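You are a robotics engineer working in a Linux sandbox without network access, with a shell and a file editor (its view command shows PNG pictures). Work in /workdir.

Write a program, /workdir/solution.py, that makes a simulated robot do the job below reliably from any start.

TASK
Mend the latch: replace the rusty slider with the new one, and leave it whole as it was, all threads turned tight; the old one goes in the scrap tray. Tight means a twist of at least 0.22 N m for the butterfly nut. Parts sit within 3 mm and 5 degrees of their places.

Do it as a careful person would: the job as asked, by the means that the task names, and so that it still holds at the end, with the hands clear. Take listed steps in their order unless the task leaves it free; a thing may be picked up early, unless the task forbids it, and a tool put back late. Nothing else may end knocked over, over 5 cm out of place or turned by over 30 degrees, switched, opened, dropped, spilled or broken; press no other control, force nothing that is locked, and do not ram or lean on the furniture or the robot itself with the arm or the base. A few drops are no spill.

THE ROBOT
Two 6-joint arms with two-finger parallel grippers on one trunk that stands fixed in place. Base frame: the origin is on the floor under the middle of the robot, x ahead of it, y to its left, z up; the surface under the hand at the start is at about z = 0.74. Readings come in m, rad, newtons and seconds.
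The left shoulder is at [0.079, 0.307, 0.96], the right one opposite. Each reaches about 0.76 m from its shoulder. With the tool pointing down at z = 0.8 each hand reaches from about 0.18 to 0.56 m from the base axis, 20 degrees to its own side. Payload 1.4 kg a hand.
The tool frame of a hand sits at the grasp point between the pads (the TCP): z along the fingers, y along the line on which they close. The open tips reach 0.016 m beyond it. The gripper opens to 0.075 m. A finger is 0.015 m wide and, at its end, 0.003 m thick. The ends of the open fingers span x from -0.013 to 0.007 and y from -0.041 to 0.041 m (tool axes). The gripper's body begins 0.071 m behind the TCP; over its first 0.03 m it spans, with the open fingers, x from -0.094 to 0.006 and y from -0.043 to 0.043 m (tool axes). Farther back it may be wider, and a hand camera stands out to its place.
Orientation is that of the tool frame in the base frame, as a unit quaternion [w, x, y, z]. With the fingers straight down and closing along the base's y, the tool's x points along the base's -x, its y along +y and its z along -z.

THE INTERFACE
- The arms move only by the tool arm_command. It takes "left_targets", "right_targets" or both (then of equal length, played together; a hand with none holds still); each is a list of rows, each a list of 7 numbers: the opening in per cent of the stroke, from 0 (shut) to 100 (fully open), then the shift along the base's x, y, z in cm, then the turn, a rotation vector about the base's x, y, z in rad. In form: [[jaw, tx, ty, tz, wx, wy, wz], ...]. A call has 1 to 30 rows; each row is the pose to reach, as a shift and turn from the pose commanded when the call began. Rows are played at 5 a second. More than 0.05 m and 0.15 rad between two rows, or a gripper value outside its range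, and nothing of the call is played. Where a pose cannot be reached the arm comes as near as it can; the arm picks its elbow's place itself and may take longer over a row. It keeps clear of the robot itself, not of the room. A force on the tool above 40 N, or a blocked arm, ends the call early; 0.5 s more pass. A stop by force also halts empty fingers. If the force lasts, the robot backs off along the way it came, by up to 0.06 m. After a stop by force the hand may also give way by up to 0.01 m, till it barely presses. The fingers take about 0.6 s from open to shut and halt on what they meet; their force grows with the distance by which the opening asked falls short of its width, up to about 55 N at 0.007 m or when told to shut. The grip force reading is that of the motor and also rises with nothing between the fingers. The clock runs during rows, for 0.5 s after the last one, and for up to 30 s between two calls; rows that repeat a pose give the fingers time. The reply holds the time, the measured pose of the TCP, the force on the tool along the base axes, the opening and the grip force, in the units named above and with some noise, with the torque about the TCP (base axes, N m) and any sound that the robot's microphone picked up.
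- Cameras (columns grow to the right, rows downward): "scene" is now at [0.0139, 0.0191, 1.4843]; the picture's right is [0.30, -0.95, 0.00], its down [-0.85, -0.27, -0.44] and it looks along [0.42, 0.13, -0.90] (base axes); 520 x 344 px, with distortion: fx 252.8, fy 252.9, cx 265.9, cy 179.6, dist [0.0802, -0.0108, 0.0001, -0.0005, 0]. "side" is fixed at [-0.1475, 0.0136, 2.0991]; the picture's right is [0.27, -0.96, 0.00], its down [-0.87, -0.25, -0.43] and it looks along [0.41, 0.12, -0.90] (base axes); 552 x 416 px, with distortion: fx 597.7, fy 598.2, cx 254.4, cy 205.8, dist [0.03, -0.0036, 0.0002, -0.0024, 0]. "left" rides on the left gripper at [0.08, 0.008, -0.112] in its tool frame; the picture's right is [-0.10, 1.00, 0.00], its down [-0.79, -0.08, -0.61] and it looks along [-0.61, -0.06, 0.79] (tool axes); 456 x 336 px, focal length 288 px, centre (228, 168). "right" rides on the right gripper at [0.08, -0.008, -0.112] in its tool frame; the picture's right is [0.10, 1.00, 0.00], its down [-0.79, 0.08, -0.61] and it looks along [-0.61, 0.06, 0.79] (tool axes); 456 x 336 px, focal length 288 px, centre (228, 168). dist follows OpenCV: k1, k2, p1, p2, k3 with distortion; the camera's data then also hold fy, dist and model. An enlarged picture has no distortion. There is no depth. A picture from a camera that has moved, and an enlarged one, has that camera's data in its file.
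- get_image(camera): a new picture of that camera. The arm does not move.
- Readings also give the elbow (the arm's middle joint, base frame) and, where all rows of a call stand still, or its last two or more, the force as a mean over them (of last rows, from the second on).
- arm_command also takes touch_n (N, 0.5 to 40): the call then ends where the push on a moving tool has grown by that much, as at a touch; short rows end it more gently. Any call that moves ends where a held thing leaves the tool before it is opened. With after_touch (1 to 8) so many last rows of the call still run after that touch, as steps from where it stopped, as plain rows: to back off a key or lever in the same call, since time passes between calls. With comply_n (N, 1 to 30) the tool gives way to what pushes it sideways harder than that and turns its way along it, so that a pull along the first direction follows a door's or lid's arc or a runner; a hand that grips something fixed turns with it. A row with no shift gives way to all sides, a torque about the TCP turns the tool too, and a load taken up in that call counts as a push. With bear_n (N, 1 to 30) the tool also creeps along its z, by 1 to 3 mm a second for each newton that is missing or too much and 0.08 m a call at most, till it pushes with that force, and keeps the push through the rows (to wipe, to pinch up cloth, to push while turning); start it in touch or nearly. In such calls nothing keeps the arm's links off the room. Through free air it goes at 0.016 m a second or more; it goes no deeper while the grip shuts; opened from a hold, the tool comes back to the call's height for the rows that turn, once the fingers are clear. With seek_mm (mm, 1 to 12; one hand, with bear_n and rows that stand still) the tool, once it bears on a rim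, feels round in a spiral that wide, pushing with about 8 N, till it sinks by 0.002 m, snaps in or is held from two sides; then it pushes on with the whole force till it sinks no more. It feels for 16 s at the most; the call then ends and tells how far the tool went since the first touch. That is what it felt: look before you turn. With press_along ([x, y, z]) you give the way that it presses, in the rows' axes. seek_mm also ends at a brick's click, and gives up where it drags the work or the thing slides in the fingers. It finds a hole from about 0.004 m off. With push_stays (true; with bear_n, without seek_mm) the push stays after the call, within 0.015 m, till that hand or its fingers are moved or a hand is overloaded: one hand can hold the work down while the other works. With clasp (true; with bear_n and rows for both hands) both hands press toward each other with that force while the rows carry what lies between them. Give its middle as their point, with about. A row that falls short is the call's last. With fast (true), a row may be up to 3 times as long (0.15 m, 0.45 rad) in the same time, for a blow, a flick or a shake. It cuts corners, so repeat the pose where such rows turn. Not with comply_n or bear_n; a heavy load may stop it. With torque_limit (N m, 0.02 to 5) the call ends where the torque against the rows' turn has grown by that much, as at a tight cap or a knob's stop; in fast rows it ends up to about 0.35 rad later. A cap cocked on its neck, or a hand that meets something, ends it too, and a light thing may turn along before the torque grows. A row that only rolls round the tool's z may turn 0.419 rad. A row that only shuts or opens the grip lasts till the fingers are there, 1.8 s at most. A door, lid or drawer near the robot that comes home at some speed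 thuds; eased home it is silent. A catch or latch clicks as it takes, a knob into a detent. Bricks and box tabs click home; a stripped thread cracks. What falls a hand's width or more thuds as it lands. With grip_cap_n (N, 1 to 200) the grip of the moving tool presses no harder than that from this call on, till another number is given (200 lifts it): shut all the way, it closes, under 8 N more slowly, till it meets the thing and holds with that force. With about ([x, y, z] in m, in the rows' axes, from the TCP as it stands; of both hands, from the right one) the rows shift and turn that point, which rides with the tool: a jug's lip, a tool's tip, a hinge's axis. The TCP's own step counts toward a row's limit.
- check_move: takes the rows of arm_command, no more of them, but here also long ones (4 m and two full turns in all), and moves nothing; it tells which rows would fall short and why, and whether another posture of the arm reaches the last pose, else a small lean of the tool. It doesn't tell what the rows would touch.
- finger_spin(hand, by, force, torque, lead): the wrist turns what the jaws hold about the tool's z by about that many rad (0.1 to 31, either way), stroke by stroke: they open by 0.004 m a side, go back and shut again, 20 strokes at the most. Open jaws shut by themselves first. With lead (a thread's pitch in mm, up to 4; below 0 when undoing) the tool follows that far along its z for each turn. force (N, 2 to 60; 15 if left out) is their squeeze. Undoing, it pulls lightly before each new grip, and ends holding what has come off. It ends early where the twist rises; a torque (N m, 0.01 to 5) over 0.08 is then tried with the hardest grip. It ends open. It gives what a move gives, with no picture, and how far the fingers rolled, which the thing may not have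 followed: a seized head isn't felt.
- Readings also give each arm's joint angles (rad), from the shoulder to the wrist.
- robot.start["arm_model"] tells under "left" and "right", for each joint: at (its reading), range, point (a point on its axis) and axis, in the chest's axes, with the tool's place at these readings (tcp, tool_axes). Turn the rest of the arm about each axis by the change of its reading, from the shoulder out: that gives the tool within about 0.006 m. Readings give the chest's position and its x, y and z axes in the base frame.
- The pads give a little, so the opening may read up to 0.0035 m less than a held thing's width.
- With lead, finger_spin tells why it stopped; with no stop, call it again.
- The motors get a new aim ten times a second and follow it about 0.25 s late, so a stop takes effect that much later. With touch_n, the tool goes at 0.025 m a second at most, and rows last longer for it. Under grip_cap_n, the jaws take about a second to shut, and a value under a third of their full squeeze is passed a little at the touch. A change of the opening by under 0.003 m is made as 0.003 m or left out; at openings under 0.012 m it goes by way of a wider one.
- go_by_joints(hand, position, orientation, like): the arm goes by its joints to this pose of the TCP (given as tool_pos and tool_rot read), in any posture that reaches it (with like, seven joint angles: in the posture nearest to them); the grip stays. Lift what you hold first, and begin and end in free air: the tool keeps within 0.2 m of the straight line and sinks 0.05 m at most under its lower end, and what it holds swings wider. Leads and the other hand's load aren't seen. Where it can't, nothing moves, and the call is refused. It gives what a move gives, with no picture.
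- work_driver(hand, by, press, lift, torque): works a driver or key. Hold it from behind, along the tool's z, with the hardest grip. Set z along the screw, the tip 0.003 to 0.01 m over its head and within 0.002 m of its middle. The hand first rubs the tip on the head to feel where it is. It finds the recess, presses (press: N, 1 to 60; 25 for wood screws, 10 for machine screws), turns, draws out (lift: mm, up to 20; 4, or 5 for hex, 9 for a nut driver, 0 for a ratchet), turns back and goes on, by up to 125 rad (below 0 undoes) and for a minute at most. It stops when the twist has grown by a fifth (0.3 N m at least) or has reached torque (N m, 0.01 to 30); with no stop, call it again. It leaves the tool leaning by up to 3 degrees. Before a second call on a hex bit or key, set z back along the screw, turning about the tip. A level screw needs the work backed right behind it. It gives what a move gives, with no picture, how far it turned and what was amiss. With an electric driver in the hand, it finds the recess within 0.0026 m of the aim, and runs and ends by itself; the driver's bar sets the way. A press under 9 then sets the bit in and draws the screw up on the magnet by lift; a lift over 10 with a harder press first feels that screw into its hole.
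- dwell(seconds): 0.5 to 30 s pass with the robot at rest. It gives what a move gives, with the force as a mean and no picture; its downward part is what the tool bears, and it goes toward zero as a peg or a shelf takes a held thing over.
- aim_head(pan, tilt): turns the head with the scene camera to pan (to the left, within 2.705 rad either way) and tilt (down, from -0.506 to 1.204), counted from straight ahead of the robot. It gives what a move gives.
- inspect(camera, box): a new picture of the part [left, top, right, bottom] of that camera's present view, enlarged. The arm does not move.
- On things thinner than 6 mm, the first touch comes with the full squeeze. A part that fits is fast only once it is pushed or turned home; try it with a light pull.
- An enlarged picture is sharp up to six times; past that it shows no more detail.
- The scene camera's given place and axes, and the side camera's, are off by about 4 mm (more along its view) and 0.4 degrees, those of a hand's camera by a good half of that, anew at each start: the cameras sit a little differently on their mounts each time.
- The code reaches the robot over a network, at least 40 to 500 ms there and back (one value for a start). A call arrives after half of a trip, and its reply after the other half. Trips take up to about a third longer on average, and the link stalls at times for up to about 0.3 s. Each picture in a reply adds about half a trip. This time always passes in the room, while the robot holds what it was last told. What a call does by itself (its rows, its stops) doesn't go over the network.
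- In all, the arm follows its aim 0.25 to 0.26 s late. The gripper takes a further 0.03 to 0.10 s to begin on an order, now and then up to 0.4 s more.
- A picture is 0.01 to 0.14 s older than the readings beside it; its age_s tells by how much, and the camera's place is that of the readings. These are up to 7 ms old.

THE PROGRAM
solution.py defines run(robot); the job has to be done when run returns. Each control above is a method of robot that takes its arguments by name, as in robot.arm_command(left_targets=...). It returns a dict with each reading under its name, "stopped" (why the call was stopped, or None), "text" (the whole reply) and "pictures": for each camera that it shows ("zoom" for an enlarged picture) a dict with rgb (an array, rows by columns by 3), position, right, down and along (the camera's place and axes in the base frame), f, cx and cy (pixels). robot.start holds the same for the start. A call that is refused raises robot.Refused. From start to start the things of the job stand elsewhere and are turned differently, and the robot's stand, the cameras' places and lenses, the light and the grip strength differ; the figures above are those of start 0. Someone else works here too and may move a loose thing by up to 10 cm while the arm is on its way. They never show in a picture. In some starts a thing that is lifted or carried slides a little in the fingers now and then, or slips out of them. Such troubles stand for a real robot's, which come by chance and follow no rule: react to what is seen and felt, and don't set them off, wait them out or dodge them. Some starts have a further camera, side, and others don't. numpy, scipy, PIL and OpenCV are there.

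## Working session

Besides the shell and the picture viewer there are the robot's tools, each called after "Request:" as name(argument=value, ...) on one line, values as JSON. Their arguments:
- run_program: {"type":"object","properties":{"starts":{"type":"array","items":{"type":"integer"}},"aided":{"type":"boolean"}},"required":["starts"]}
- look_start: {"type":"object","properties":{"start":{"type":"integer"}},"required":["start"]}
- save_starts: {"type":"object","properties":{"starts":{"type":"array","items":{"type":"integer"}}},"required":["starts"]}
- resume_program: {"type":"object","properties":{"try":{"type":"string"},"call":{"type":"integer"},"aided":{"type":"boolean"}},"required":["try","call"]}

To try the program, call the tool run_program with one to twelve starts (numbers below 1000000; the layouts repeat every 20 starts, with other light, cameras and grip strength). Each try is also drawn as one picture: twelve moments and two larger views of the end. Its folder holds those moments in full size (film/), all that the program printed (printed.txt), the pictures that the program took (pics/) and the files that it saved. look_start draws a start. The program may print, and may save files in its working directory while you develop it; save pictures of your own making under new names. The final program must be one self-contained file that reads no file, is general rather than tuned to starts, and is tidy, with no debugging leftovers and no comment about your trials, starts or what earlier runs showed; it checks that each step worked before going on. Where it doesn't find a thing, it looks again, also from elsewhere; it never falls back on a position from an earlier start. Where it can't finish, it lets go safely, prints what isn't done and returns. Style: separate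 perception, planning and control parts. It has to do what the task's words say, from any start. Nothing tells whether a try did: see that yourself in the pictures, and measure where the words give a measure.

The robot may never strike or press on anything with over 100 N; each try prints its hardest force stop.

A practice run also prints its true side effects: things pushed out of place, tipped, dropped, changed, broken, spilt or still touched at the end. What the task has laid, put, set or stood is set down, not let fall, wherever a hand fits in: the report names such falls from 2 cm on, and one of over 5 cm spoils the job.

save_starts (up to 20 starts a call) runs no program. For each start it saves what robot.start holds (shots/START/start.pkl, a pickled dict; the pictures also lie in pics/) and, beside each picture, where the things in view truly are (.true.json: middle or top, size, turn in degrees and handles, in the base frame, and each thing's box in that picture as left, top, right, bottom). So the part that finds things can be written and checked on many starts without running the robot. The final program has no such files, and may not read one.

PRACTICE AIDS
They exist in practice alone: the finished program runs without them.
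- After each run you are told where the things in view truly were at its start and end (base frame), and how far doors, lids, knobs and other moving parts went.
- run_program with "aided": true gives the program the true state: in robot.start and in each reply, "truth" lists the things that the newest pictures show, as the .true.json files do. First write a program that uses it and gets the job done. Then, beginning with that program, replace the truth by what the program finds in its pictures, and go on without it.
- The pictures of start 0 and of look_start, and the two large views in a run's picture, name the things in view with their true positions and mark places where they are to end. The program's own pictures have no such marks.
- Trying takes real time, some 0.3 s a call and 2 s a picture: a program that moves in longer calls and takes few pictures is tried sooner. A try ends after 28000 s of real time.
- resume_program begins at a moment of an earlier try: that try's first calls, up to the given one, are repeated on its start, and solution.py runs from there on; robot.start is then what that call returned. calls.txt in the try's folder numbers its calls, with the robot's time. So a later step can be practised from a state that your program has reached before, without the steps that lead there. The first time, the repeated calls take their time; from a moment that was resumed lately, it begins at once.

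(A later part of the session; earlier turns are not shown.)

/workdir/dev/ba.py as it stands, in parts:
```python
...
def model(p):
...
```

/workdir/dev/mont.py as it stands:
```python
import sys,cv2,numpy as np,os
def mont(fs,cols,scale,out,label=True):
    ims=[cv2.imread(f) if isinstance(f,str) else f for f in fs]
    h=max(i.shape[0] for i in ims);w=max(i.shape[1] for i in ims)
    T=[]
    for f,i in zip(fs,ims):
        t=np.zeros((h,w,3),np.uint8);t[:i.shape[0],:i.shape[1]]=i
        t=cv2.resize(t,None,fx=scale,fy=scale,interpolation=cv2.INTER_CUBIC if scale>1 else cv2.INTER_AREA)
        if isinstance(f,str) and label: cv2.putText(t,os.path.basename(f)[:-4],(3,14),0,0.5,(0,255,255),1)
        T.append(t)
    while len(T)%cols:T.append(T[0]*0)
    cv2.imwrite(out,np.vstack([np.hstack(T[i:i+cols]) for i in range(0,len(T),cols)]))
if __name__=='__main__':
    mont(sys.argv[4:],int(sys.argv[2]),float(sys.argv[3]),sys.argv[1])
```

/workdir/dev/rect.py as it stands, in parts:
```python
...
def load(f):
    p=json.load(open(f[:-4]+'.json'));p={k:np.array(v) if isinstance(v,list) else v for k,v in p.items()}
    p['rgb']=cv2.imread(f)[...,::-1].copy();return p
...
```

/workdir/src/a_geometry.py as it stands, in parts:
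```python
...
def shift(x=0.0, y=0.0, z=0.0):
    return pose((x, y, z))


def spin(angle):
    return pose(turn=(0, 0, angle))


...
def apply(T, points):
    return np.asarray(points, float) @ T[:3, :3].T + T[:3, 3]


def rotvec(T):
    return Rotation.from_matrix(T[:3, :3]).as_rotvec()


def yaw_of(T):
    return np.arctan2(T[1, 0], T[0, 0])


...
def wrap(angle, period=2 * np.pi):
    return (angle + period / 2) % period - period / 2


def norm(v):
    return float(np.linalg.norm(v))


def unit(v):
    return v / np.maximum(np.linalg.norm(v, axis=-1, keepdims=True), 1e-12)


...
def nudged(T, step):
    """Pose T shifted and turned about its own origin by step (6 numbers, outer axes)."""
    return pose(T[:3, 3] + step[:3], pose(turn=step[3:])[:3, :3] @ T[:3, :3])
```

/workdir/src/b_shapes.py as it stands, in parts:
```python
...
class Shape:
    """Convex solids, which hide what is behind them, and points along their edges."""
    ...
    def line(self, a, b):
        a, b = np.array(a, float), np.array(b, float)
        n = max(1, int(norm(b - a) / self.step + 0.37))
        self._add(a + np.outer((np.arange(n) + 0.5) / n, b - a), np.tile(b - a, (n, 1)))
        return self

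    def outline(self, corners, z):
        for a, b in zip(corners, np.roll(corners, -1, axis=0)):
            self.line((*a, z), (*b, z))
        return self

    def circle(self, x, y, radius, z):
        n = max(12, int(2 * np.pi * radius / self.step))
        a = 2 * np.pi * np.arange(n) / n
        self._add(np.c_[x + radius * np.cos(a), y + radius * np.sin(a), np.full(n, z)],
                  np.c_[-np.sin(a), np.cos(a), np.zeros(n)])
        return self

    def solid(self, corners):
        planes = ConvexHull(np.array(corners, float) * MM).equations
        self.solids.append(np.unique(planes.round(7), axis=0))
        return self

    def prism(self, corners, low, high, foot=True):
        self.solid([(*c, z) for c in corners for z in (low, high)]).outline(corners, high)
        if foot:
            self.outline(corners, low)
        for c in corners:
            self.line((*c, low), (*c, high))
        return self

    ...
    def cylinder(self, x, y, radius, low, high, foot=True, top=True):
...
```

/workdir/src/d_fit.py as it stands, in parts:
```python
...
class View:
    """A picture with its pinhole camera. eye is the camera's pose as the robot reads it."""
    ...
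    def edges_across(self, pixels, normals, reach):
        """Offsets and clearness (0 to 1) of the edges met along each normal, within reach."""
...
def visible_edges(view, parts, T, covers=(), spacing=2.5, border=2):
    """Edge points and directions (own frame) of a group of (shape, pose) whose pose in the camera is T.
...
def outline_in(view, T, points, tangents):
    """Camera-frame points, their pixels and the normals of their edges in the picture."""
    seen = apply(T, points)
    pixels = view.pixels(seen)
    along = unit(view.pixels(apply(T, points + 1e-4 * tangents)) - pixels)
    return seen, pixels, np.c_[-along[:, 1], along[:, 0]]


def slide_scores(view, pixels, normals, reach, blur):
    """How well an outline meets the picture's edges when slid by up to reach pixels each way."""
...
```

```bash
cd /workdir
cat > src/c_models.py <<'E'


PLATE_TOP = 18 * MM
LOCK_X, PIN_X, NUT_Y = 40 * MM, -28 * MM, 52 * MM


def plate_shape():
    s = Shape().box(-150, 150, -88, 88, 0, 4).box(-105, 105, -72, 72, 15, 18)
    for y in (-61.5, 0, 61.5):
        s.box(-148, 148, y - 15, y + 15, 4, 14.5)
    for side in (-1, 1):
        s.circle(-92.3, 60.1 * side, 5, 18.9).circle(92.3, 60.1 * side, 5, 18.9)
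        s.box(-61, 96, 15.8 * side, 19.8 * side, 18, 20.5)
        s.cylinder(40, 52 * side, 3, 25, 38, foot=False)
    return s.circle(-28, 0, 4.8, 18).circle(40, 0, 9.3, 18)


def slider_shape():
    s = Shape().prism([(-105, -15), (98, -15), (105, -9), (105, 9), (98, 15), (-105, 15)], 0, 6)
    s.box(-105, -99, -15, 15, 6, 34)
    return s.outline([(-86, -5), (-41, -5), (-41, 5), (-86, 5)], 6).circle(20, 0, 9.5, 6)


def cover_shape():
    s = Shape().box(-28, 28, -67, 67, 0, 3.6)
    return s.cylinder(0, 0, 15, 3.6, 20).circle(0, 0, 9.3, 20)


def lock_shape():
    s = Shape(1.0).cylinder(0, 0, 8.5, 0, 35, top=False).cylinder(0, 0, 12, 35, 51.4)
    return s.circle(0, 0, 10.5, 53).circle(0, 0, 5.2, 53).circle(0, 0, 3, 53)


def pin_shape():
    s = Shape(1.0).cylinder(0, 0, 4, 0, 18.5, top=False).cylinder(0, 0, 9, 18.5, 21)
    return s.cylinder(0, 0, 7.3, 21, 38, foot=False)


def nut_shape():
    s = Shape(1.0).cylinder(0, 0, 8, 0, 10).circle(0, 0, 4.3, 10)
    for side in (-1, 1):
        s.solid([(side * x, y, z) for x, z in ((7, 2), (7, 11), (11, 22), (19, 22), (19, 11)) for y in (-2.5, 2.5)])
    return s


def holder_shape():
    return Shape().box(-55, 55, -30, 30, 0, 40).circle(26, 0, 9.3, 40).circle(-26, 0, 4.8, 40)


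def tray_shape():
    s = Shape(3.0)
    for side in (-1, 1):
        for inset in (0, 3):
            s.line((-112, (50 - inset) * side, 25), (112, (50 - inset) * side, 25))
            s.line(((125 - inset) * side, -38, 25), ((125 - inset) * side, 38, 25))
    return s


def gripper_shape(width):
    """In the hand's frame: origin between the finger ends, z up the fingers, the camera toward -x."""
    s, half = Shape(1.0), width / 2 / MM
    for side in (-1, 1):
        def at(*corners):
            return [(x, side * (half + y), z) for x, y, z in corners]
        for path in (at((-6.55, 2, 0), (-6.55, 0, 0), (6.55, 0, 0), (40.5, 1.38, 40)),
                     at((-6.04, 3.38, 2), (-5.99, 7.71, 26.07), (-5.52, 18.44, 51))):
            for a, b in zip(path, path[1:]):
                s.line(a, b)
        waist = ((-7, 0, 26), (-6, 7.7, 26), (29, 0, 26), (29, 7.7, 26))
        s.solid(at((-6.5, 0, 0), (-6.5, 3, 0), (6.5, 0, 0), (6.5, 3, 0), *waist))
        s.solid(at(*waist, (-5.5, 19, 51), (-7, 1, 75), (-5, 23, 75), (70, 1, 75), (70, 23, 75)))
    return s.solid([(x, y, z) for x in (-7, 94) for y in (-62, 62) for z in (68, 120)])


SHAPES = {"plate": plate_shape(), "cover": cover_shape(), "lock": lock_shape(), "pin": pin_shape(),
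          "near nut": nut_shape(), "far nut": nut_shape(), "rusty slider": slider_shape(),
          "new slider": slider_shape(), "holder": holder_shape(), "tray": tray_shape()}

# Where each part sits in the whole latch, in the plate's frame (x toward the slider's tip).
SEATS = {"plate": shift(), "cover": shift(LOCK_X, 0, 25 * MM), "lock": shift(LOCK_X, 0, 10 * MM),
         "pin": shift(PIN_X, 0, 6 * MM), "near nut": shift(LOCK_X, -NUT_Y, 28.6 * MM),
         "far nut": shift(LOCK_X, NUT_Y, 28.6 * MM), "rusty slider": shift(20 * MM, 0, PLATE_TOP),
         "new slider": shift(20 * MM, 0, PLATE_TOP)}
E
cat >> src/d_fit.py <<'E'


class Fit:
    """The pose of a group of shapes that best explains a picture, starting from a guess.

    eye and guess are poses in one frame. spread holds how far the guess may be off: three shifts,
    and three turns about pivot, along that frame's axes."""

    def __init__(self, view, eye, parts, guess, spread, pivot=None, covers=()):
        self.view, self.parts, self.guess = view, parts, guess
        self.to_camera = inv(eye)
        self.pivot = shift(*(guess[:3, 3] if pivot is None else pivot))
        self.spread = np.asarray(spread, float)
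        self.covers = [(shape, self.to_camera @ P) for shape, P in covers]
        self.step, self.quality, self.count, self.doubt = np.zeros(6), 0.0, 0, self.spread
        self._solve()
        self.pose = self._moved(self.step)

    def _moved(self, step):
        return nudged(self.pivot, step) @ inv(self.pivot) @ self.guess

    def _edges(self, step, spacing=2.5):
        return visible_edges(self.view, self.parts, self.to_camera @ self._moved(step), self.covers, spacing)

    def _outline(self, step, edges):
        """Pixels and normals of the edges, and how fast they move along the normals with the step."""
        T = self._moved(step)
        seen, pixels, normals = outline_in(self.view, self.to_camera @ T, *edges)
        way = np.c_[normals, -(normals * seen[:, :2]).sum(1) / seen[:, 2]] * self.view.f / seen[:, 2:]
        way = way @ self.to_camera[:3, :3]
        lever = apply(T, edges[0]) - self.pivot[:3, 3] - step[:3]
        return pixels, normals, np.c_[way, np.cross(lever, way)]

    def _starts(self):
        """The likeliest rough steps, found by sliding the outline over the picture at several turns."""
        edges = self._edges(self.step, 5.0)
        if len(edges[0]) < 8:
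            return []
        pixels, normals, rates = self._outline(self.step, edges)
        firmness = np.diag(len(pixels) * 4 / self.spread ** 2)
        per_pixel = np.linalg.solve(rates.T @ rates + firmness / 20, rates.T @ normals)
        slid = np.linalg.lstsq(normals, rates, rcond=1e-3)[0]
        reach = int(np.clip(2.8 * np.linalg.norm(slid * self.spread, axis=1).max(), 5, 90))
        wander = np.linalg.inv((slid * self.spread ** 2) @ slid.T + np.eye(2))
        grid = np.stack(np.meshgrid(*[np.arange(-reach, reach + 1)] * 2), axis=-1)
        cost = 0.006 * ((grid @ wander) * grid).sum(-1)
        warp = np.sqrt(np.mean((rates - normals @ slid) ** 2, axis=0)) * self.spread
        found = []
        for turn in np.linspace(-2.5, 2.5, 2 * min(int(warp[5] / 1.4 + 0.5), 8) + 3)[1:-1]:
            step = np.r_[np.zeros(5), turn * self.spread[5]]
            moved, turned, _ = self._outline(step, edges)
            scores = slide_scores(self.view, moved, turned, reach, 2.5) - cost - 0.006 * turn ** 2
            peaks = np.argwhere(scores >= cv2.dilate(scores, np.ones((7, 7))))
            found += [(scores[v, u], step + per_pixel @ grid[v, u]) for v, u in peaks]
        found.sort(key=lambda item: -item[0])
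        return [step for score, step in found[:4] if score > 0.85 * found[0][0]]

    def _refine(self, step):
        for widths in ((4, 3, 3, 2), (2, 1.5, 1.5, 1.2), (1, 1, 1)):
            edges = self._edges(step)
            if len(edges[0]) < 8:
                return step, 0.0, 0, self.spread
            for width in widths:
                pixels, normals, rates = self._outline(step, edges)
                offsets, clearness = self.view.edges_across(pixels, normals, round(2.5 * width) + 1)
                pull = clearness * np.exp(-0.5 * (offsets / width) ** 2)
                offset = offsets[np.arange(len(pull)), pull.argmax(1)]
                weight = pull.max(1) ** 2 / (pull.sum(1) + 0.05)
                normal = rates.T @ (rates * weight[:, None]) / 9 + np.diag(self.spread ** -2)
                step = step + np.linalg.solve(normal, rates.T @ (weight * offset) / 9 - step / self.spread ** 2)
        return step, float(weight.mean()), len(weight), np.sqrt(np.diag(np.linalg.inv(normal)))

    def _solve(self):
        tries = [self._refine(step) for step in self._starts()]
        if tries:
            self.step, self.quality, self.count, self.doubt = max(
                tries, key=lambda t: t[1] - 0.002 * np.sum((t[0] / self.spread) ** 2))
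E
cat > src/g_arm.py <<'E'


# ======================================================================================
# Control 1: one arm
# ======================================================================================

class Trouble(Exception):
    """A step did not work."""


TOOL_TO_HAND = pose((0, 0, 16 * MM), np.diag([-1.0, 1.0, -1.0]))
STROKE = 75 * MM
JOINTS = [0, 1, 3, 4, 5, 6]


class Chain:
    """The kinematics of an arm, up to the hand's frame."""

    def __init__(self, model, chest):
        self.home = np.array(model["at"])[JOINTS]
        self.limits = np.array(model["range"])[JOINTS]
        self.points = apply(chest, np.array(model["point"])[JOINTS])
        self.axes = unit(np.array(model["axis"])[JOINTS] @ chest[:3, :3].T)
        tool_axes = Rotation.from_matrix(np.array(model["tool_axes"]).T).as_matrix()
        self.hand = chest @ pose(model["tcp"], tool_axes) @ TOOL_TO_HAND

    def forward(self, angles):
        """The hand's pose and its Jacobian."""
        T, axes, points = np.eye(4), [], []
        for axis, point, angle in zip(self.axes, self.points, angles - self.home):
            axes.append(T[:3, :3] @ axis)
            points.append(apply(T, point))
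            T = T @ pose(point, axis * angle) @ shift(*-point)
        T = T @ self.hand
        return T, np.c_[np.cross(axes, T[:3, 3] - points), axes].T

    def bearing(self, position):
        return np.arctan2(position[1] - self.points[0, 1], position[0] - self.points[0, 0])

    def solve(self, T, angles=None):
        """Joint angles for a hand pose, limits aside; None where the arm is too short."""
        if angles is None:
            angles = np.array([0, 0.6, 1.8, 0.7, np.pi / 2, 0])
            angles[0] = self.bearing(T[:3, 3]) * np.sign(self.axes[0, 2])
            angles[5] = wrap(yaw_of(T) - self.bearing(T[:3, 3])) * np.sign(self.axes[5] @ self.hand[:3, 2])
        for _ in range(25):
            now, jacobian = self.forward(angles)
            miss = gap(now, T)
            if np.abs(miss).max() < 1e-4:
                return angles
            change = np.linalg.solve(jacobian.T @ jacobian + 1e-5 * np.eye(6), jacobian.T @ miss)
            angles = angles + change * min(1, 0.4 / np.abs(change).max())
        return None

    def room(self, T):
        """How far (rad) the joints stay from their ends and from a straight elbow; below 0: out of reach."""
        angles = self.solve(T)
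        if angles is None:
            return -1.0
        return min((angles - self.limits[:, 0]).min(), (self.limits[:, 1] - angles).min(), angles[2] - 0.4)


def blend(A, B, share):
    """A pose between two hand poses; the heading never swings through the robot's back."""
    leans = [rotvec(T @ spin(-yaw_of(T))) for T in (A, B)]
    return pose(A[:3, 3] + share * (B[:3, 3] - A[:3, 3]), leans[0] + share * (leans[1] - leans[0])) @ spin(
        yaw_of(A) + share * (yaw_of(B) - yaw_of(A)))


class Arm:
    """Moves a hand to true poses, though its joints are soft, stick, and are read with an error."""

    STICKING = np.array([7, 15, -12, -10, 12, 9]) * 1e-3

    def __init__(self, robot, side):
        self.robot, self.side = robot, side
        start = robot.start
        chest = pose(start["chest position"], Rotation.from_matrix(np.array(start["chest axes"]).T).as_matrix())
        self.chain = Chain(start["arm_model"][side], chest)
        self.note(start)
        self.aim = self.read
        self.jaw = self.width
        self.error = np.zeros(6)
        self.mount = None

    def note(self, reply):
        def value(name):
            return np.array(reply[f"{self.side}_{name}"], float)
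        turn = Rotation.from_quat(np.roll(value("tool_rot"), -1)).as_matrix()
        self.read = pose(value("tool_pos"), turn) @ TOOL_TO_HAND
        self.angles = value("joint angles")[JOINTS]
        self.width, self.force, self.torque = float(value("width")), value("ft_force"), value("ft_torque")

    @property
    def pose(self):
        """Where the hand truly is, as far as is known."""
        return nudged(self.read, self.error)

    @property
    def goal(self):
        """Where the hand would truly come to rest in free air."""
        return nudged(self.aim, self.error)

    def correct(self, true_pose):
        self.error = gap(self.read, true_pose)

    def play(self, aims, **options):
        """Play hand poses, given as the motors read them. Returns why the robot stopped, or None."""
        for first in range(0, len(aims), 20):
            rows, chunk = [], aims[first:first + 20]
            for aim in chunk:
                step = gap(self.aim @ inv(TOOL_TO_HAND), aim @ inv(TOOL_TO_HAND))
                rows.append([float(np.clip(100 * self.jaw / STROKE, 0, 100)), *(100 * step[:3]).tolist(),
                             *step[3:].tolist()])
            reply = self.robot.arm_command(**{f"{self.side}_targets": rows}, **options)
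            self.note(reply)
            self.aim = chunk[-1]
            if reply["stopped"] or "out of reach" in reply["text"]:
                self.aim = self.read
                return reply["stopped"] or "out of reach"
        return None

    def path(self, target, pace):
        aim = nudged(target, -self.error)
        turn = abs(yaw_of(aim) - yaw_of(self.aim)) + norm(aim[:3, 2] - self.aim[:3, 2])
        n = int(max(norm(aim[:3, 3] - self.aim[:3, 3]) / pace, turn / 0.13)) + 1
        return [blend(self.aim, aim, (i + 1) / n) for i in range(n)]

    def shaken(self, aims, sizes):
        """The aims with a wiggle of the joints added, which frees them from their friction."""
        angles = self.chain.solve(aims[-1])
        wiggle = self.chain.forward(self.angles if angles is None else angles)[1] @ self.STICKING
        return [nudged(aim, wiggle * size * (-1) ** i) for i, (aim, size) in enumerate(zip(aims, sizes))]

    def move(self, target, pace=25 * MM):
        """A plain move; it ends some millimetres off."""
        return self.play(self.path(target, pace))

    def glide(self, target, pace=2 * MM):
        """A slow move that keeps close to its line and ends close to its target."""
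        aims = self.path(target, pace)
        fading = [*np.linspace(1.8, 0.8, 12), 0]
        return self.play(self.shaken(aims + aims[-1:] * len(fading), [1.5] * len(aims) + fading))

    def settle(self, target, within=0.5 * MM, pace=25 * MM):
        """Bring the hand, in free air, exactly to a target."""
        for attempt in range(4):
            self.glide(target, pace)
            miss = gap(self.aim, self.read)
            self.aim = nudged(self.aim, miss * (0.9 if norm(miss[:3]) > 1.5 * MM else 0.5))
            if norm(miss[:3]) < within * (1 + attempt / 3):
                break

    def set_jaw(self, width, **options):
        self.jaw = width
        self.play([self.aim] * 3, **options)
E
cat > dev/build.py <<'E'
import sys,glob
fs=sorted(glob.glob('/workdir/src/*.py'))+[f'/workdir/dev/{a}.py' for a in sys.argv[1:]]
open('/workdir/solution.py','w').write(''.join(open(f).read() for f in fs))
compile(open('/workdir/solution.py').read(),'solution.py','exec')
E
cat > dev/x_base.py <<'E'

import pickle
np.set_printoptions(precision=1,suppress=True,linewidth=200)
def fmt(T): return f'{T[:3,3]*1000} {rotvec(T)/DEG}'
class Spy:
    def __init__(s,r): s.r=r; s.start=r.start; s.Refused=r.Refused; s.n=0; s.last=r.start
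    def __getattr__(s,k):
        def f(**kw):
            s.n+=1; s.last=x=getattr(s.r,k)(**kw)
            ex=[l for l in x['text'].split('\n') if not l.startswith(('time','left_','right_','chest','head','left joints','right joints','taken')) and 'times; it has' not in l]
            if ex: print('   !!',s.n,k,ex)
            return x
        return f
class X:
    def __init__(s,robot):
        s.robot=robot=Spy(robot); s.L=Arm(robot,'left'); s.R=Arm(robot,'right'); s.log=[]
        s.truth={t['name']:t for t in robot.start.get('truth',[])}
    def tp(s,n,dy=0):
        t=s.truth[n]; return pose((*t['centre'][:2],t['foot_top_z'][0]),(0,0,(t['yaw']+dy)*DEG))
    def pic(s,a,box=None):
        r=s.robot.get_image(camera=a.side) if box is None else s.robot.inspect(camera=a.side,box=box)
        s.truth.update({t['name']:t for t in r.get('truth',[])})
        p=list(r['pictures'].values())[0]
        s.log.append(dict(n=s.robot.n,pic=p,read=a.read,angles=a.angles,width=a.width,mount=a.mount,pose=a.pose,truth=r.get('truth')))
        return View(p)
    def calib(s,a):
        v=s.pic(a,[114,90,342,258]); M=inv(a.read)@v.eye
        g=gripper_shape(a.width); g.solids=[]
        f=Fit(v,M,[(g,np.eye(4))],np.eye(4),[.003]*3+[.002]*3)
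        a.mount=inv(f.pose)@M; print('calib',f.quality,fmt(f.pose))
    def fix(s,a,G,parts,wide=1,covers=()):
        v=s.pic(a); H=a.pose
        f=Fit(v,H@a.mount,parts,G,np.array([.004]*3+[1*DEG,1*DEG,1.5*DEG])*wide,H[:3,3],[(gripper_shape(a.width),H)]+[(c,H@P) for c,P in covers])
        a.correct(G@inv(f.pose)@H); s.log[-1].update(pose=a.pose,G=G)
        print(s.robot.n,'fix q %.2f n %d'%(f.quality,f.count),'err',a.error[:3]*1000,a.error[3:]/DEG,'doubt',f.doubt[:3]*1e4,'hand',fmt(inv(G)@a.pose))
        return v
    def held(s,a,name,P,v=None):
        v=v or s.pic(a)
        f=Fit(v,a.mount,[(SHAPES[name],np.eye(4))],P,[.002,.001,.002,1*DEG,3*DEG,1*DEG],(0,0,0.005),[(gripper_shape(a.width),np.eye(4))])
        print('held',name,'q %.2f'%f.quality,f.count,fmt(f.pose),'exp',fmt(P)); return f.pose
    def say(s,a,G,t=''):
        print(s.robot.n,t,'at',fmt(inv(G)@a.pose),'lag',gap(a.read,a.aim)[:3]*1000,'F',a.force,'w %.1f'%(a.width*1000),s.robot.last.get(a.side+'_gripper_force'))
    def save(s): pickle.dump(s.log,open('log.pkl','wb'))
def group(names): return [(SHAPES[n],SEATS[n]) for n in names]
E
cat > dev/x1.py <<'E'
def run(robot):
    x=X(robot); a=x.L
    G=x.tp('latch plate'); Hd=x.tp('lock holder',90)
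    x.R.move(pose((.25,-.35,.95)))
    x.calib(a)
    names=['plate','cover','lock','pin','near nut','far nut','rusty slider']
    try:
      for name,gz,hx,sh,yaw in (('lock',38,26,35,90),('pin',23,-26,18.5,90)):
        seat=G@SEATS[name]; grip=shift(z=gz*MM)@spin(yaw*DEG)
        a.jaw=.05
        a.move(shift(z=.06)@seat@grip)
        x.fix(a,G,group(names),2)
        a.settle(shift(z=.025)@seat@grip); x.fix(a,G,group(names))
        a.settle(seat@grip,pace=4*MM); x.fix(a,G,group(names))
        a.set_jaw(0,grip_cap_n=30); x.say(a,G,'shut'); x.fix(a,G,group(names))
        P=inv(a.pose)@seat
        names.remove(name)
        for z in (5,10,20,45):
            a.glide(shift(z=z*MM)@seat@grip); x.say(a,G,'up')
        v=x.fix(a,G,group(names),covers=[(SHAPES[name],P)]); x.held(a,name,P,v)
        x.held(a,name,P,x.pic(a,[152,60,304,172]))
        a.move(shift(z=.08)@seat@grip)
        park=Hd@shift(hx*MM,0,(40-sh)*MM)@spin(-60*DEG)
        a.move(shift(z=.07)@park@inv(P))
        hp=[(SHAPES['holder'],np.eye(4))]+([(SHAPES['lock'],shift(.026,0,.005))] if name=='pin' else [])
        x.fix(a,Hd,hp,1.5,[(SHAPES[name],P)])
        for k in range(2):
            a.settle(shift(z=(sh+4)*MM)@park@inv(P)); x.fix(a,Hd,hp,.5,[(SHAPES[name],P)])
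        x.pic(a,[152,60,304,172])
        for z in (sh-5,sh-12,0,-3):
            a.glide(shift(z=z*MM)@park@inv(P)); x.say(a,Hd,'down')
        a.set_jaw(.045); x.fix(a,Hd,hp)
        a.move(shift(z=.06)@a.pose)
      print('CALL',x.robot.n)
      seat=G@SEATS['rusty slider']; grip=shift(-.102,0,.014)
      a.move(shift(z=.07)@seat@grip); x.fix(a,G,group(names),1.5)
      a.settle(shift(z=.03)@seat@grip); x.fix(a,G,group(names))
      a.settle(seat@grip,pace=4*MM); x.fix(a,G,group(names))
      a.set_jaw(0,grip_cap_n=30); x.say(a,G,'shut')
      for d in (5,10,15,20):
          a.glide(seat@shift(-d*MM)@grip); x.say(a,G,'pull')
      names.remove('rusty slider');x.fix(a,G,group(names))
    finally: x.save()
E
python3 dev/build.py x_base x1
```

```text
(no output)
```

Request:
run_program(starts=[1], aided=true)

```text
start 1: the program ran to its end; ended at 285 s after 106 calls; force stops 1, the hardest at 43 N; side effects: dr cover is still touched; picture: runs/007_start1/film.png
truly, at the start (base frame, m): latch plate middle [0.384, 0.278, 0.759], turned -84.0 degrees; slider middle [0.367, 0.053, 0.757], turned -10.0 degrees; latch cover middle [0.388, 0.238, 0.775], turned -84.0 degrees; stop pin middle [0.381, 0.306, 0.765], turned -84.0 degrees; butterfly nut middle [0.336, 0.233, 0.78], turned -84.0 degrees; butterfly nut middle [0.44, 0.244, 0.78], turned -84.0 degrees; cylinder lock middle [0.388, 0.238, 0.776], turned -84.0 degrees; rusty slider middle [0.386, 0.258, 0.775], turned -84.0 degrees; scrap top [0.378, -0.121, 0.744], turned -108.0 degrees; lock holder middle [0.44, 0.53, 0.76], turned -90.0 degrees; scrap tray middle [0.378, -0.121, 0.752], turned -108.0 degrees; latch leaflet middle [0.628, 0.461, 0.873], turned -92.0 degrees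; radio leaflet middle [0.659, -0.04, 0.873], turned 90.0 degrees
truly, at the end (base frame, m): latch plate middle [0.387, 0.348, 0.759], turned -68.0 degrees; slider middle [0.366, 0.039, 0.757], turned 0.0 degrees; latch cover middle [0.402, 0.311, 0.775], turned -68.0 degrees; stop pin middle [0.377, 0.374, 0.766], turned -72.0 degrees; butterfly nut middle [0.354, 0.291, 0.78], turned -68.0 degrees; butterfly nut middle [0.45, 0.33, 0.78], turned -68.0 degrees; cylinder lock middle [0.467, 0.543, 0.79], turned -85.0 degrees; rusty slider middle [0.401, 0.314, 0.775], turned -68.0 degrees; scrap top [0.378, -0.121, 0.744], turned -108.0 degrees; lock holder middle [0.426, 0.551, 0.76], turned -114.0 degrees; latch leaflet middle [0.628, 0.461, 0.873], turned -92.0 degrees; scrap tray middle [0.378, -0.121, 0.752], turned -108.0 degrees
0 fix q 0.10 n 161 err [-1.8 33.1  9.4] [ 0.7 -4.4  0.4] doubt [26.2 19.5 36.4] hand [-50.5 -59.5  81. ] [-15.4   2.7  31.9]
74 fix q 0.05 n 264 err [ 0.2 32.1 10. ] [ 0.7 -4.5  0.3] doubt [ 9.2  7.9 17.1] hand [-23.6  -3.8  69.3] [-2.5 -0.3 30.6]
79 fix q 0.05 n 239 err [ 1.4 33.4 10.5] [ 0.8 -4.5  0.2] doubt [ 8.7  7.9 17. ] hand [-24.6   0.7  70.3] [-2.7 -0.5 31.1]
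81 down at [-23.6  -2.9  59.7] [-2.8 -0.6 30.7] lag [-1.4  0.4  0.5] F [-0.6 -0.6  0.7] w 0.0 28.4
82 down at [-24.1  -3.9  53.5] [-2.9 -0.7 30.7] lag [-1.   1.4 -0.3] F [-2.3 -0.8  0.1] w 0.0 27.9
83 down at [-24.1  -2.   46.9] [-2.7 -0.6 30.8] lag [-0.9 -0.4 -0.2] F [4.7 2.5 0.1] w 0.0 28.4
84 down at [-23.4  -3.3  43.6] [-2.8 -0.6 30.6] lag [-1.6  0.8  0.1] F [ 4.5  1.7 -0.7] w 0.0 28.3
86 fix q 0.07 n 299 err [ 4.1 35.9 14. ] [ 0.9 -4.6 -0.2] doubt [ 7.8  7.2 14.9] hand [-20.2  -3.5  48. ] [-3.5 -0.6 30.2]
CALL 87
89 fix q 0.09 n 1117 err [-9.2 35.5 16.2] [ 0.2 -3.3 -2.5] doubt [15.4  8.4 10.6] hand [-80.7 -13.5 102.7] [-2.1 -1.1 -1.8]
94 fix q 0.09 n 1171 err [-9.5 35.7 16.9] [-0.1 -3.4 -4.6] doubt [7.  6.  7.7] hand [-82.2  -0.4  63.1] [-0. -0. -2.]
   !! 98 arm_command ['stops so far: 1, the hardest at 43 N', 'stopped in row 4 (left hand): the force on the tool passed its limit at 43 N (the readings are from after the stop); the commanded pose is now the measured one']
99 fix q 0.11 n 1080 err [-10.5  33.7  16.6] [-0.7 -3.8 -7.1] doubt [6.8 5.2 6.6] hand [-82.6  -5.8  62.1] [-0.6  2.  -2. ]
   !! 100 arm_command ['stops so far: 1, the hardest at 43 N']
100 shut at [-80.9   2.9  60. ] [ 1.2  1.1 -2.5] lag [-8.8  0.8  2.1] F [ 0.6 -0.5  1.6] w 0.0 23.1
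   !! 101 arm_command ['stops so far: 1, the hardest at 43 N']
   !! 102 arm_command ['stops so far: 1, the hardest at 43 N']
102 pull at [-81.2   3.1  58.9] [ 0.7 -0.8 -0.1] lag [ -3.7   5.4 -26.9] F [-4.8 -4.6 23.6] w 0.0 22.9
   !! 103 arm_command ['stops so far: 1, the hardest at 43 N']
103 pull at [-82.1   3.2  59. ] [ 0.6 -1.6 -0.2] lag [ -4.2   9.5 -27. ] F [-2.8 -4.9 23.3] w 0.0 22.4
   !! 104 arm_command ['stops so far: 1, the hardest at 43 N']
104 pull at [-82.5   3.5  58.7] [ 0.3 -2.8 -0.3] lag [ -5.   14.1 -26.7] F [-3.9 -5.2 22.8] w 0.0 22.8
   !! 105 arm_command ['stops so far: 1, the hardest at 43 N']
105 pull at [-82.7   3.6  58.5] [ 0.2 -4.  -0.5] lag [ -5.6  18.9 -26.5] F [-2.5 -5.4 22.8] w 0.0 22.8
106 fix q 0.11 n 845 err [-15.6  33.9  15.2] [-1.2 -3.4 -8.8] doubt [7.1 7.3 5.9] hand [-83.4  -1.4  57. ] [-0.3 -4.4 -2.2]
```

```bash
cd /workdir; R=$(ls -d runs/* | tail -1); head -32 $R/printed.txt
```

```text
calib 0.7702744403899799 [ 0.6  0.4 -3. ] [-0. -0.  0.]
4 fix q 0.58 n 1582 err [ 0.9 -0.2  2.9] [-0.4 -3.   0.2] doubt [3.3 2.9 3.4] hand [ 36.7  -2.8 112. ] [ 1.6 -2.3 90. ]
9 fix q 0.61 n 1535 err [ 1.5 -1.8  1.3] [-0.4 -3.1 -0. ] doubt [1.8 1.6 2.5] hand [39.5 -0.3 70.3] [-0.2  0.4 90.1]
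14 fix q 0.59 n 1387 err [ 1.9 -0.2  1.2] [-0.6 -3.   0.3] doubt [1.4 1.1 2.2] hand [38.7  0.2 48.8] [-0.1 -0.  90.3]
15 shut at [38.7  0.7 48.6] [-0.4 -0.2 90.6] lag [-0.3  0.1 -0.3] F [-1.1 -0.4 -0.2] w 23.2 28.4
16 fix q 0.60 n 1386 err [ 1.6 -1.5  1.4] [-0.5 -3.   0.1] doubt [1.3 1.2 2.2] hand [40.   0.2 48.9] [-0.4 -0.1 90.4]
17 up at [40.7 -0.4 49.3] [-0.4  0.1 90. ] lag [0.3 0.7 3.7] F [3.3 0.5 1.1] w 23.2 28.1
   !! 18 arm_command ['heard: pop']
18 up at [40.2 -0.2 54.8] [-0.2  0.1 90.2] lag [0.2 0.2 3.2] F [-0.1 -0.5 -1.1] w 23.2 28.5
19 up at [39.8 -0.1 64.8] [-0.2  0.1 90.1] lag [ 0.1 -0.2  3.2] F [ 0.5  0.5 -1.2] w 23.2 28.2
21 up at [39.3  0.2 90.4] [-0.   0.2 89.8] lag [-0.1 -0.7  2.6] F [-0.1  1.2 -0.5] w 23.2 28.8
22 fix q 0.60 n 1401 err [ 1.6 -1.3  1.7] [-0.6 -3.1  0.2] doubt [2.7 2.8 2.9] hand [39.2  0.2 90.6] [ 0.1  0.  90. ]
held lock q 0.53 163 [  1.7  -0.1 -40.2] [  1.   -0.7 -90.4] exp [ -0.1   0.2 -38.9] [  0.4   0.1 -90.4]
held lock q 0.56 225 [  2.2  -0.1 -40.3] [  1.2  -1.  -90.4] exp [ -0.1   0.2 -38.9] [  0.4   0.1 -90.4]
   !! 25 arm_command ['left hand out of reach, approached as far as the arm can: row 13 (row 13: joint 4 at its end (1 is at the shoulder); short by 0.014 m and 0.017 rad)']
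26 fix q 0.53 n 168 err [11.6 13.7 12.5] [-0.4 -3.9 -0.2] doubt [18.9 11.1 21.3] hand [ 30.2  -1.2 118.1] [-1.   0.1 29.1]
31 fix q 0.15 n 169 err [12.1  9.9 12.5] [-0.6 -3.9 -0.1] doubt [12.8  5.7 18. ] hand [28.3 -3.1 89.7] [ 0.1 -0.4 30.4]
36 fix q 0.23 n 166 err [11.9  5.2 12.2] [-0.6 -3.9  0.2] doubt [15.6  5.7 18.4] hand [26.9 -4.6 88.1] [-0.5 -0.5 30.7]
39 down at [28.3 -2.5 86.7] [-0.7 -0.4 30.1] lag [ -2.1   2.7 -12.9] F [-2.7 -2.7 15.8] w 23.2 28.1
40 down at [49.7 10.9 52.8] [ 1.1 -4.5 30.6] lag [-23.6 -10.8  14.1] F [-4.  -3.2  7.2] w 23.2 33.4
42 down at [50.9 11.3 51.6] [ 0.2 -5.  30.8] lag [-24.8 -11.1  -7.7] F [ 3.   1.6 15. ] w 23.2 33.6
43 down at [50.7 11.5 51.4] [ 0.2 -5.3 30.9] lag [-24.5 -11.3 -10.5] F [ 3.1  1.4 15.5] w 23.2 33.4
45 fix q 0.43 n 125 err [10.5 11.2  5. ] [-0.2 -3.8 -0.1] doubt [7.9 4.8 9.8] hand [45.2 24.3 45.3] [ 2.  -4.8 30.5]
48 fix q 0.51 n 1151 err [2.6 4.6 1.9] [ 0.2 -3.1  0.2] doubt [2.  2.1 2.6] hand [-60.4   5.1  48.9] [ 6.4  5.9 90.4]
53 fix q 0.14 n 1455 err [3.8 9.4 6.1] [ 1.1 -5.2 -0.9] doubt [3.9 4.9 7.9] hand [-24.2  -0.1  46.7] [ 1.4 -1.9 88.7]
58 fix q 0.18 n 1319 err [ 1.1 15.3  6.4] [ 2.9 -5.3  1. ] doubt [3.3 3.6 5.9] hand [-33.2   0.6  36.4] [ 1.1  0.5 91.7]
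59 shut at [-20.4  -0.1  30.6] [-0.4 -0.9 91.6] lag [-0.9 12.9  5.1] F [ 1.3 12.3 19.7] w 7.3 29.3
60 fix q 0.14 n 1408 err [ 0.4 20.3  6.8] [ 0.9 -5.   0.3] doubt [3.6 4.5 6.2] hand [-25.4  -0.4  31.1] [-2.3 -1.9 90.8]
61 up at [-25.4  -0.5  31.1] [-0.1 -0.1 90.4] lag [0.2 2.6 2.9] F [-1.1 16.1 18.9] w 6.9 26.3
62 up at [-25.3  -0.5  31.2] [ 0.2 -0.1 90.4] lag [0.2 2.8 7.8] F [ 1.1 16.6 17.8] w 6.9 26.4
63 up at [-25.4  -0.7  31.4] [ 0.3 -0.1 90.4] lag [ 0.5  2.6 17.6] F [ 0.5 14.1 11.7] w 6.9 26.6
65 up at [-24.6  -2.5  32.7] [ 0.2  0.  90.5] lag [ 2.2  3.6 41.3] F [ 2.5 13.5 -2.7] w 6.9 26.2
```

```bash
cd /workdir; cat > dev/show.py <<'E'
import sys,pickle,glob,cv2,numpy as np
from mont import mont
R=sys.argv[1]
L=pickle.load(open(glob.glob(f'/workdir/runs/{R}*/log.pkl')[0],'rb'))
ns=list(map(int,sys.argv[4:]));ims=[]
for e in L:
    if e['n'] in ns:
        im=e['pic']['rgb'][...,::-1].copy();cv2.putText(im,str(e['n']),(3,14),0,.5,(0,255,255));ims.append(im)
mont(ims,int(sys.argv[2]),float(sys.argv[3]),'/workdir/v/a.png')
E
python3 dev/show.py 007 3 1 16 22 23 26 31 37 45 48 53
```

```text
(no output)
```

View /workdir/v/a.png

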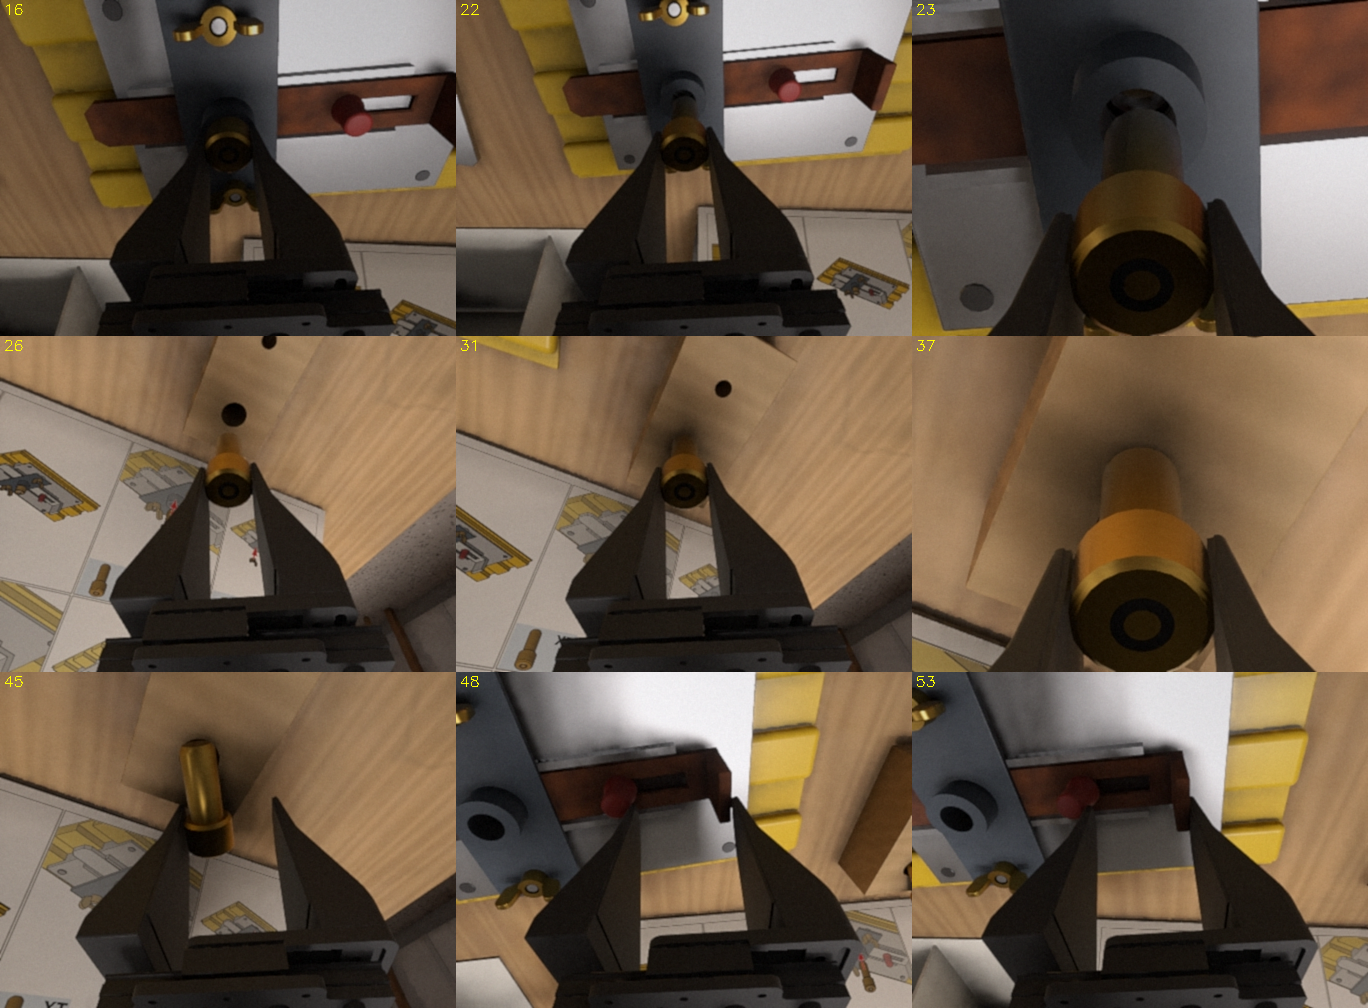

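```bash
cd /workdir/dev; cat > lib.py <<'E'
import sys,glob,json,pickle,time
for f in sorted(glob.glob('/workdir/src/*.py')): exec(compile(open(f).read(),f,'exec'))
exec(open('/workdir/dev/x_base.py').read())
from rect import load
from mont import mont
def getlog(R): return {e['n']:e for e in pickle.load(open(glob.glob(f'/workdir/runs/{R}*/log.pkl')[0],'rb'))}
def match(view,T,pts,tan,sig):
    seen,pix,nrm=outline_in(view,T,pts,tan)
    off,cl=view.edges_across(pix,nrm,max(2,round(2.5*sig)))
    w=cl*np.exp(-.5*(off/sig)**2)
    k=w.argmax(1);i=np.arange(len(k))
    r=off[i,k];wt=w[i,k]**2/(w.sum(1)+0.05)
    n3=np.c_[nrm,-(nrm*seen[:,:2]).sum(1)/seen[:,2]]*view.f/seen[:,2:]
    return r,wt,n3,seen
def draw(view,parts,T,s=2,covers=(),im=None,gamma=1):
    if im is None:
        im=cv2.resize(view.rgb[...,::-1],None,fx=s,fy=s,interpolation=cv2.INTER_CUBIC);im=(255*(im/255.)**gamma).astype('u1')
    pts,tan=visible_edges(view,parts,T,covers)
    if len(pts)==0: return im
    r,wt,_,_=match(view,T,pts,tan,1)
    for (u,v),w in zip(view.pixels(apply(T,pts)),wt):
        cv2.circle(im,(int((u+.5)*s),int((v+.5)*s)),1 if s>1.2 else 0,(0,255,0) if w>.3 else (255,0,255),-1)
    return im
def drawfit(f,s=1.5,**k): return draw(f.view,f.parts,f.to_camera@f.pose,s,f.covers,**k)
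E
cat > t.py <<'E'
from lib import *
L=getlog('007');ims=[]
for n in (22,26,31,36):
    e=L[n];print(n,[(t['name'],t['centre'],t['yaw'],t['tilt'],t.get('box')) for t in e['truth'] if 'lock' in t['name']], fmt(e['pose']),fmt(e['read']))
    if n>22: ims.append(draw(View(e['pic']),[(SHAPES['holder'],np.eye(4))],inv(e['pose']@e['mount'])@e['G'],2)[:400,200:750])
mont(ims,3,1,'../v/a.png')
E
python3 t.py
```

```text
22 [('cylinder lock', [0.388, 0.239, 0.818], -84.0, 0, None), ('lock holder', [0.44, 0.53, 0.76], -90.0, 0, None)] [388.3 239.1 830.6] [ 0.1 -0.   6. ] [386.7 240.4 828.9] [0.8 3.1 5.7]
26 [('cylinder lock', [0.468, 0.525, 0.843], -61.0, 2, None), ('lock holder', [0.44, 0.53, 0.76], -90.0, 0, None)] [470.2 528.8 858.1] [-1.   0.1 29.1] [458.6 515.1 845.6] [ 0.3  3.8 29.3]
31 [('cylinder lock', [0.454, 0.524, 0.806], -60.0, 3, None), ('lock holder', [0.44, 0.53, 0.76], -90.0, 0, None)] [468.3 526.9 829.7] [ 0.1 -0.4 30.4] [456.2 517.  817.1] [ 1.7  3.2 30.4]
36 [('cylinder lock', [0.454, 0.524, 0.806], -60.0, 1, None), ('lock holder', [0.44, 0.53, 0.76], -90.0, 0, None)] [466.9 525.4 828.1] [-0.5 -0.5 30.7] [455.  520.2 815.9] [ 1.2  3.1 30.5]
```

View /workdir/v/a.png

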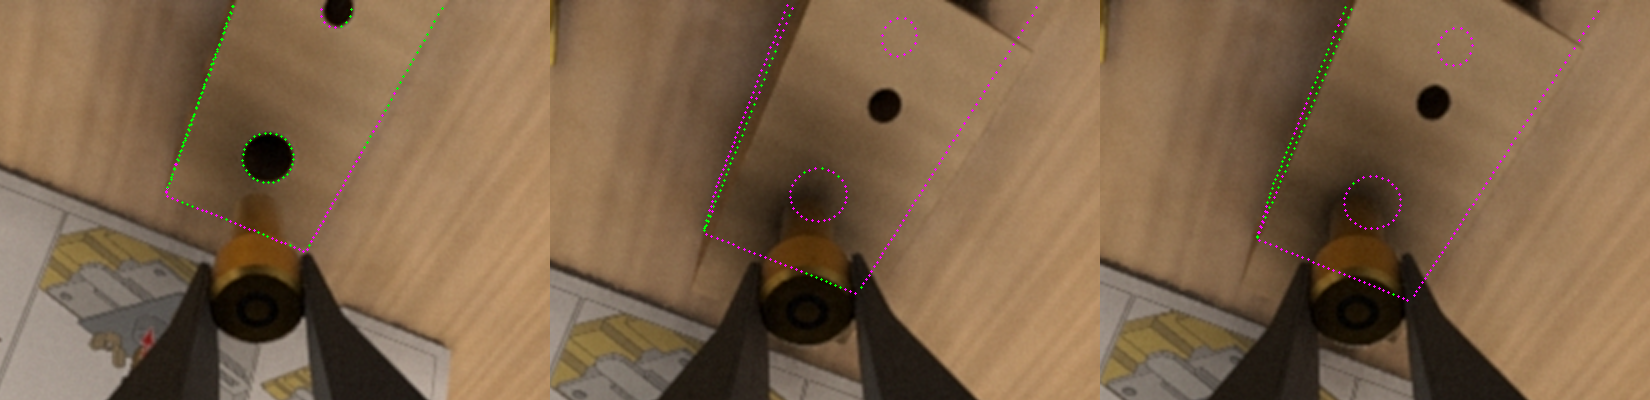

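```bash
cd /workdir; python3 - <<'E'
s=open('dev/x_base.py').read()
s=s.replace("s.n+=1; s.last=x=getattr(s.r,k)(**kw)","s.n+=1; t=time.time(); s.last=x=getattr(s.r,k)(**kw); s.times.append((s.n,k,time.time()-t,x.get('time')))")
s=s.replace("s.last=r.start","s.last=r.start; s.times=[]").replace("import pickle","import pickle,time")
s=s.replace("        s.log.append(dict(","        if a.mount is not None: a.read=View(p).eye@inv(a.given)\n        s.log.append(dict(")
s=s.replace("a.mount=inv(f.pose)@M;","a.mount=inv(f.pose)@M; a.given=M;")
s=s.replace("        return v\n","        assert f.quality>.3\n        return v\n")
s=s.replace("def save(s): ","def save(s): pickle.dump(s.robot.times,open('times.pkl','wb')); ")
s=s.replace("'taken'))","'taken','stops so far'))")
open('dev/x_base.py','w').write(s)
s=open('dev/x1.py').read()
s=s.replace("        a.move(shift(z=.06)@seat@grip)","        a.move(shift(z=.1)@G@shift(SEATS[name][0,3])@spin(yaw*DEG))")
s=s.replace("grip_cap_n=30","grip_cap_n=200").replace("(5,10,20,45)","(10,45)").replace("(sh-5,sh-12,0,-3)","(sh-5,0)")
s=s.replace("x.say(a,Hd,'down')","x.say(a,Hd,'down'); assert gap(a.read,a.aim)[2]>-.002")
s=s.replace("a.move(shift(z=.08)@seat@grip)","a.move(shift(z=.06)@seat@grip)").replace("shift(z=.07)@park","shift(z=(sh+20)*MM)@park").replace("spin(-60*DEG)","spin(0*DEG)")
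s=s.replace("a.move(shift(z=.06)@a.pose)","a.move(shift(z=.045)@a.pose)").replace("(5,10,15,20)","(8,16,24)")
open('dev/x1.py','w').write(s)
E
python3 dev/build.py x_base x1
```

```text
(no output)
```

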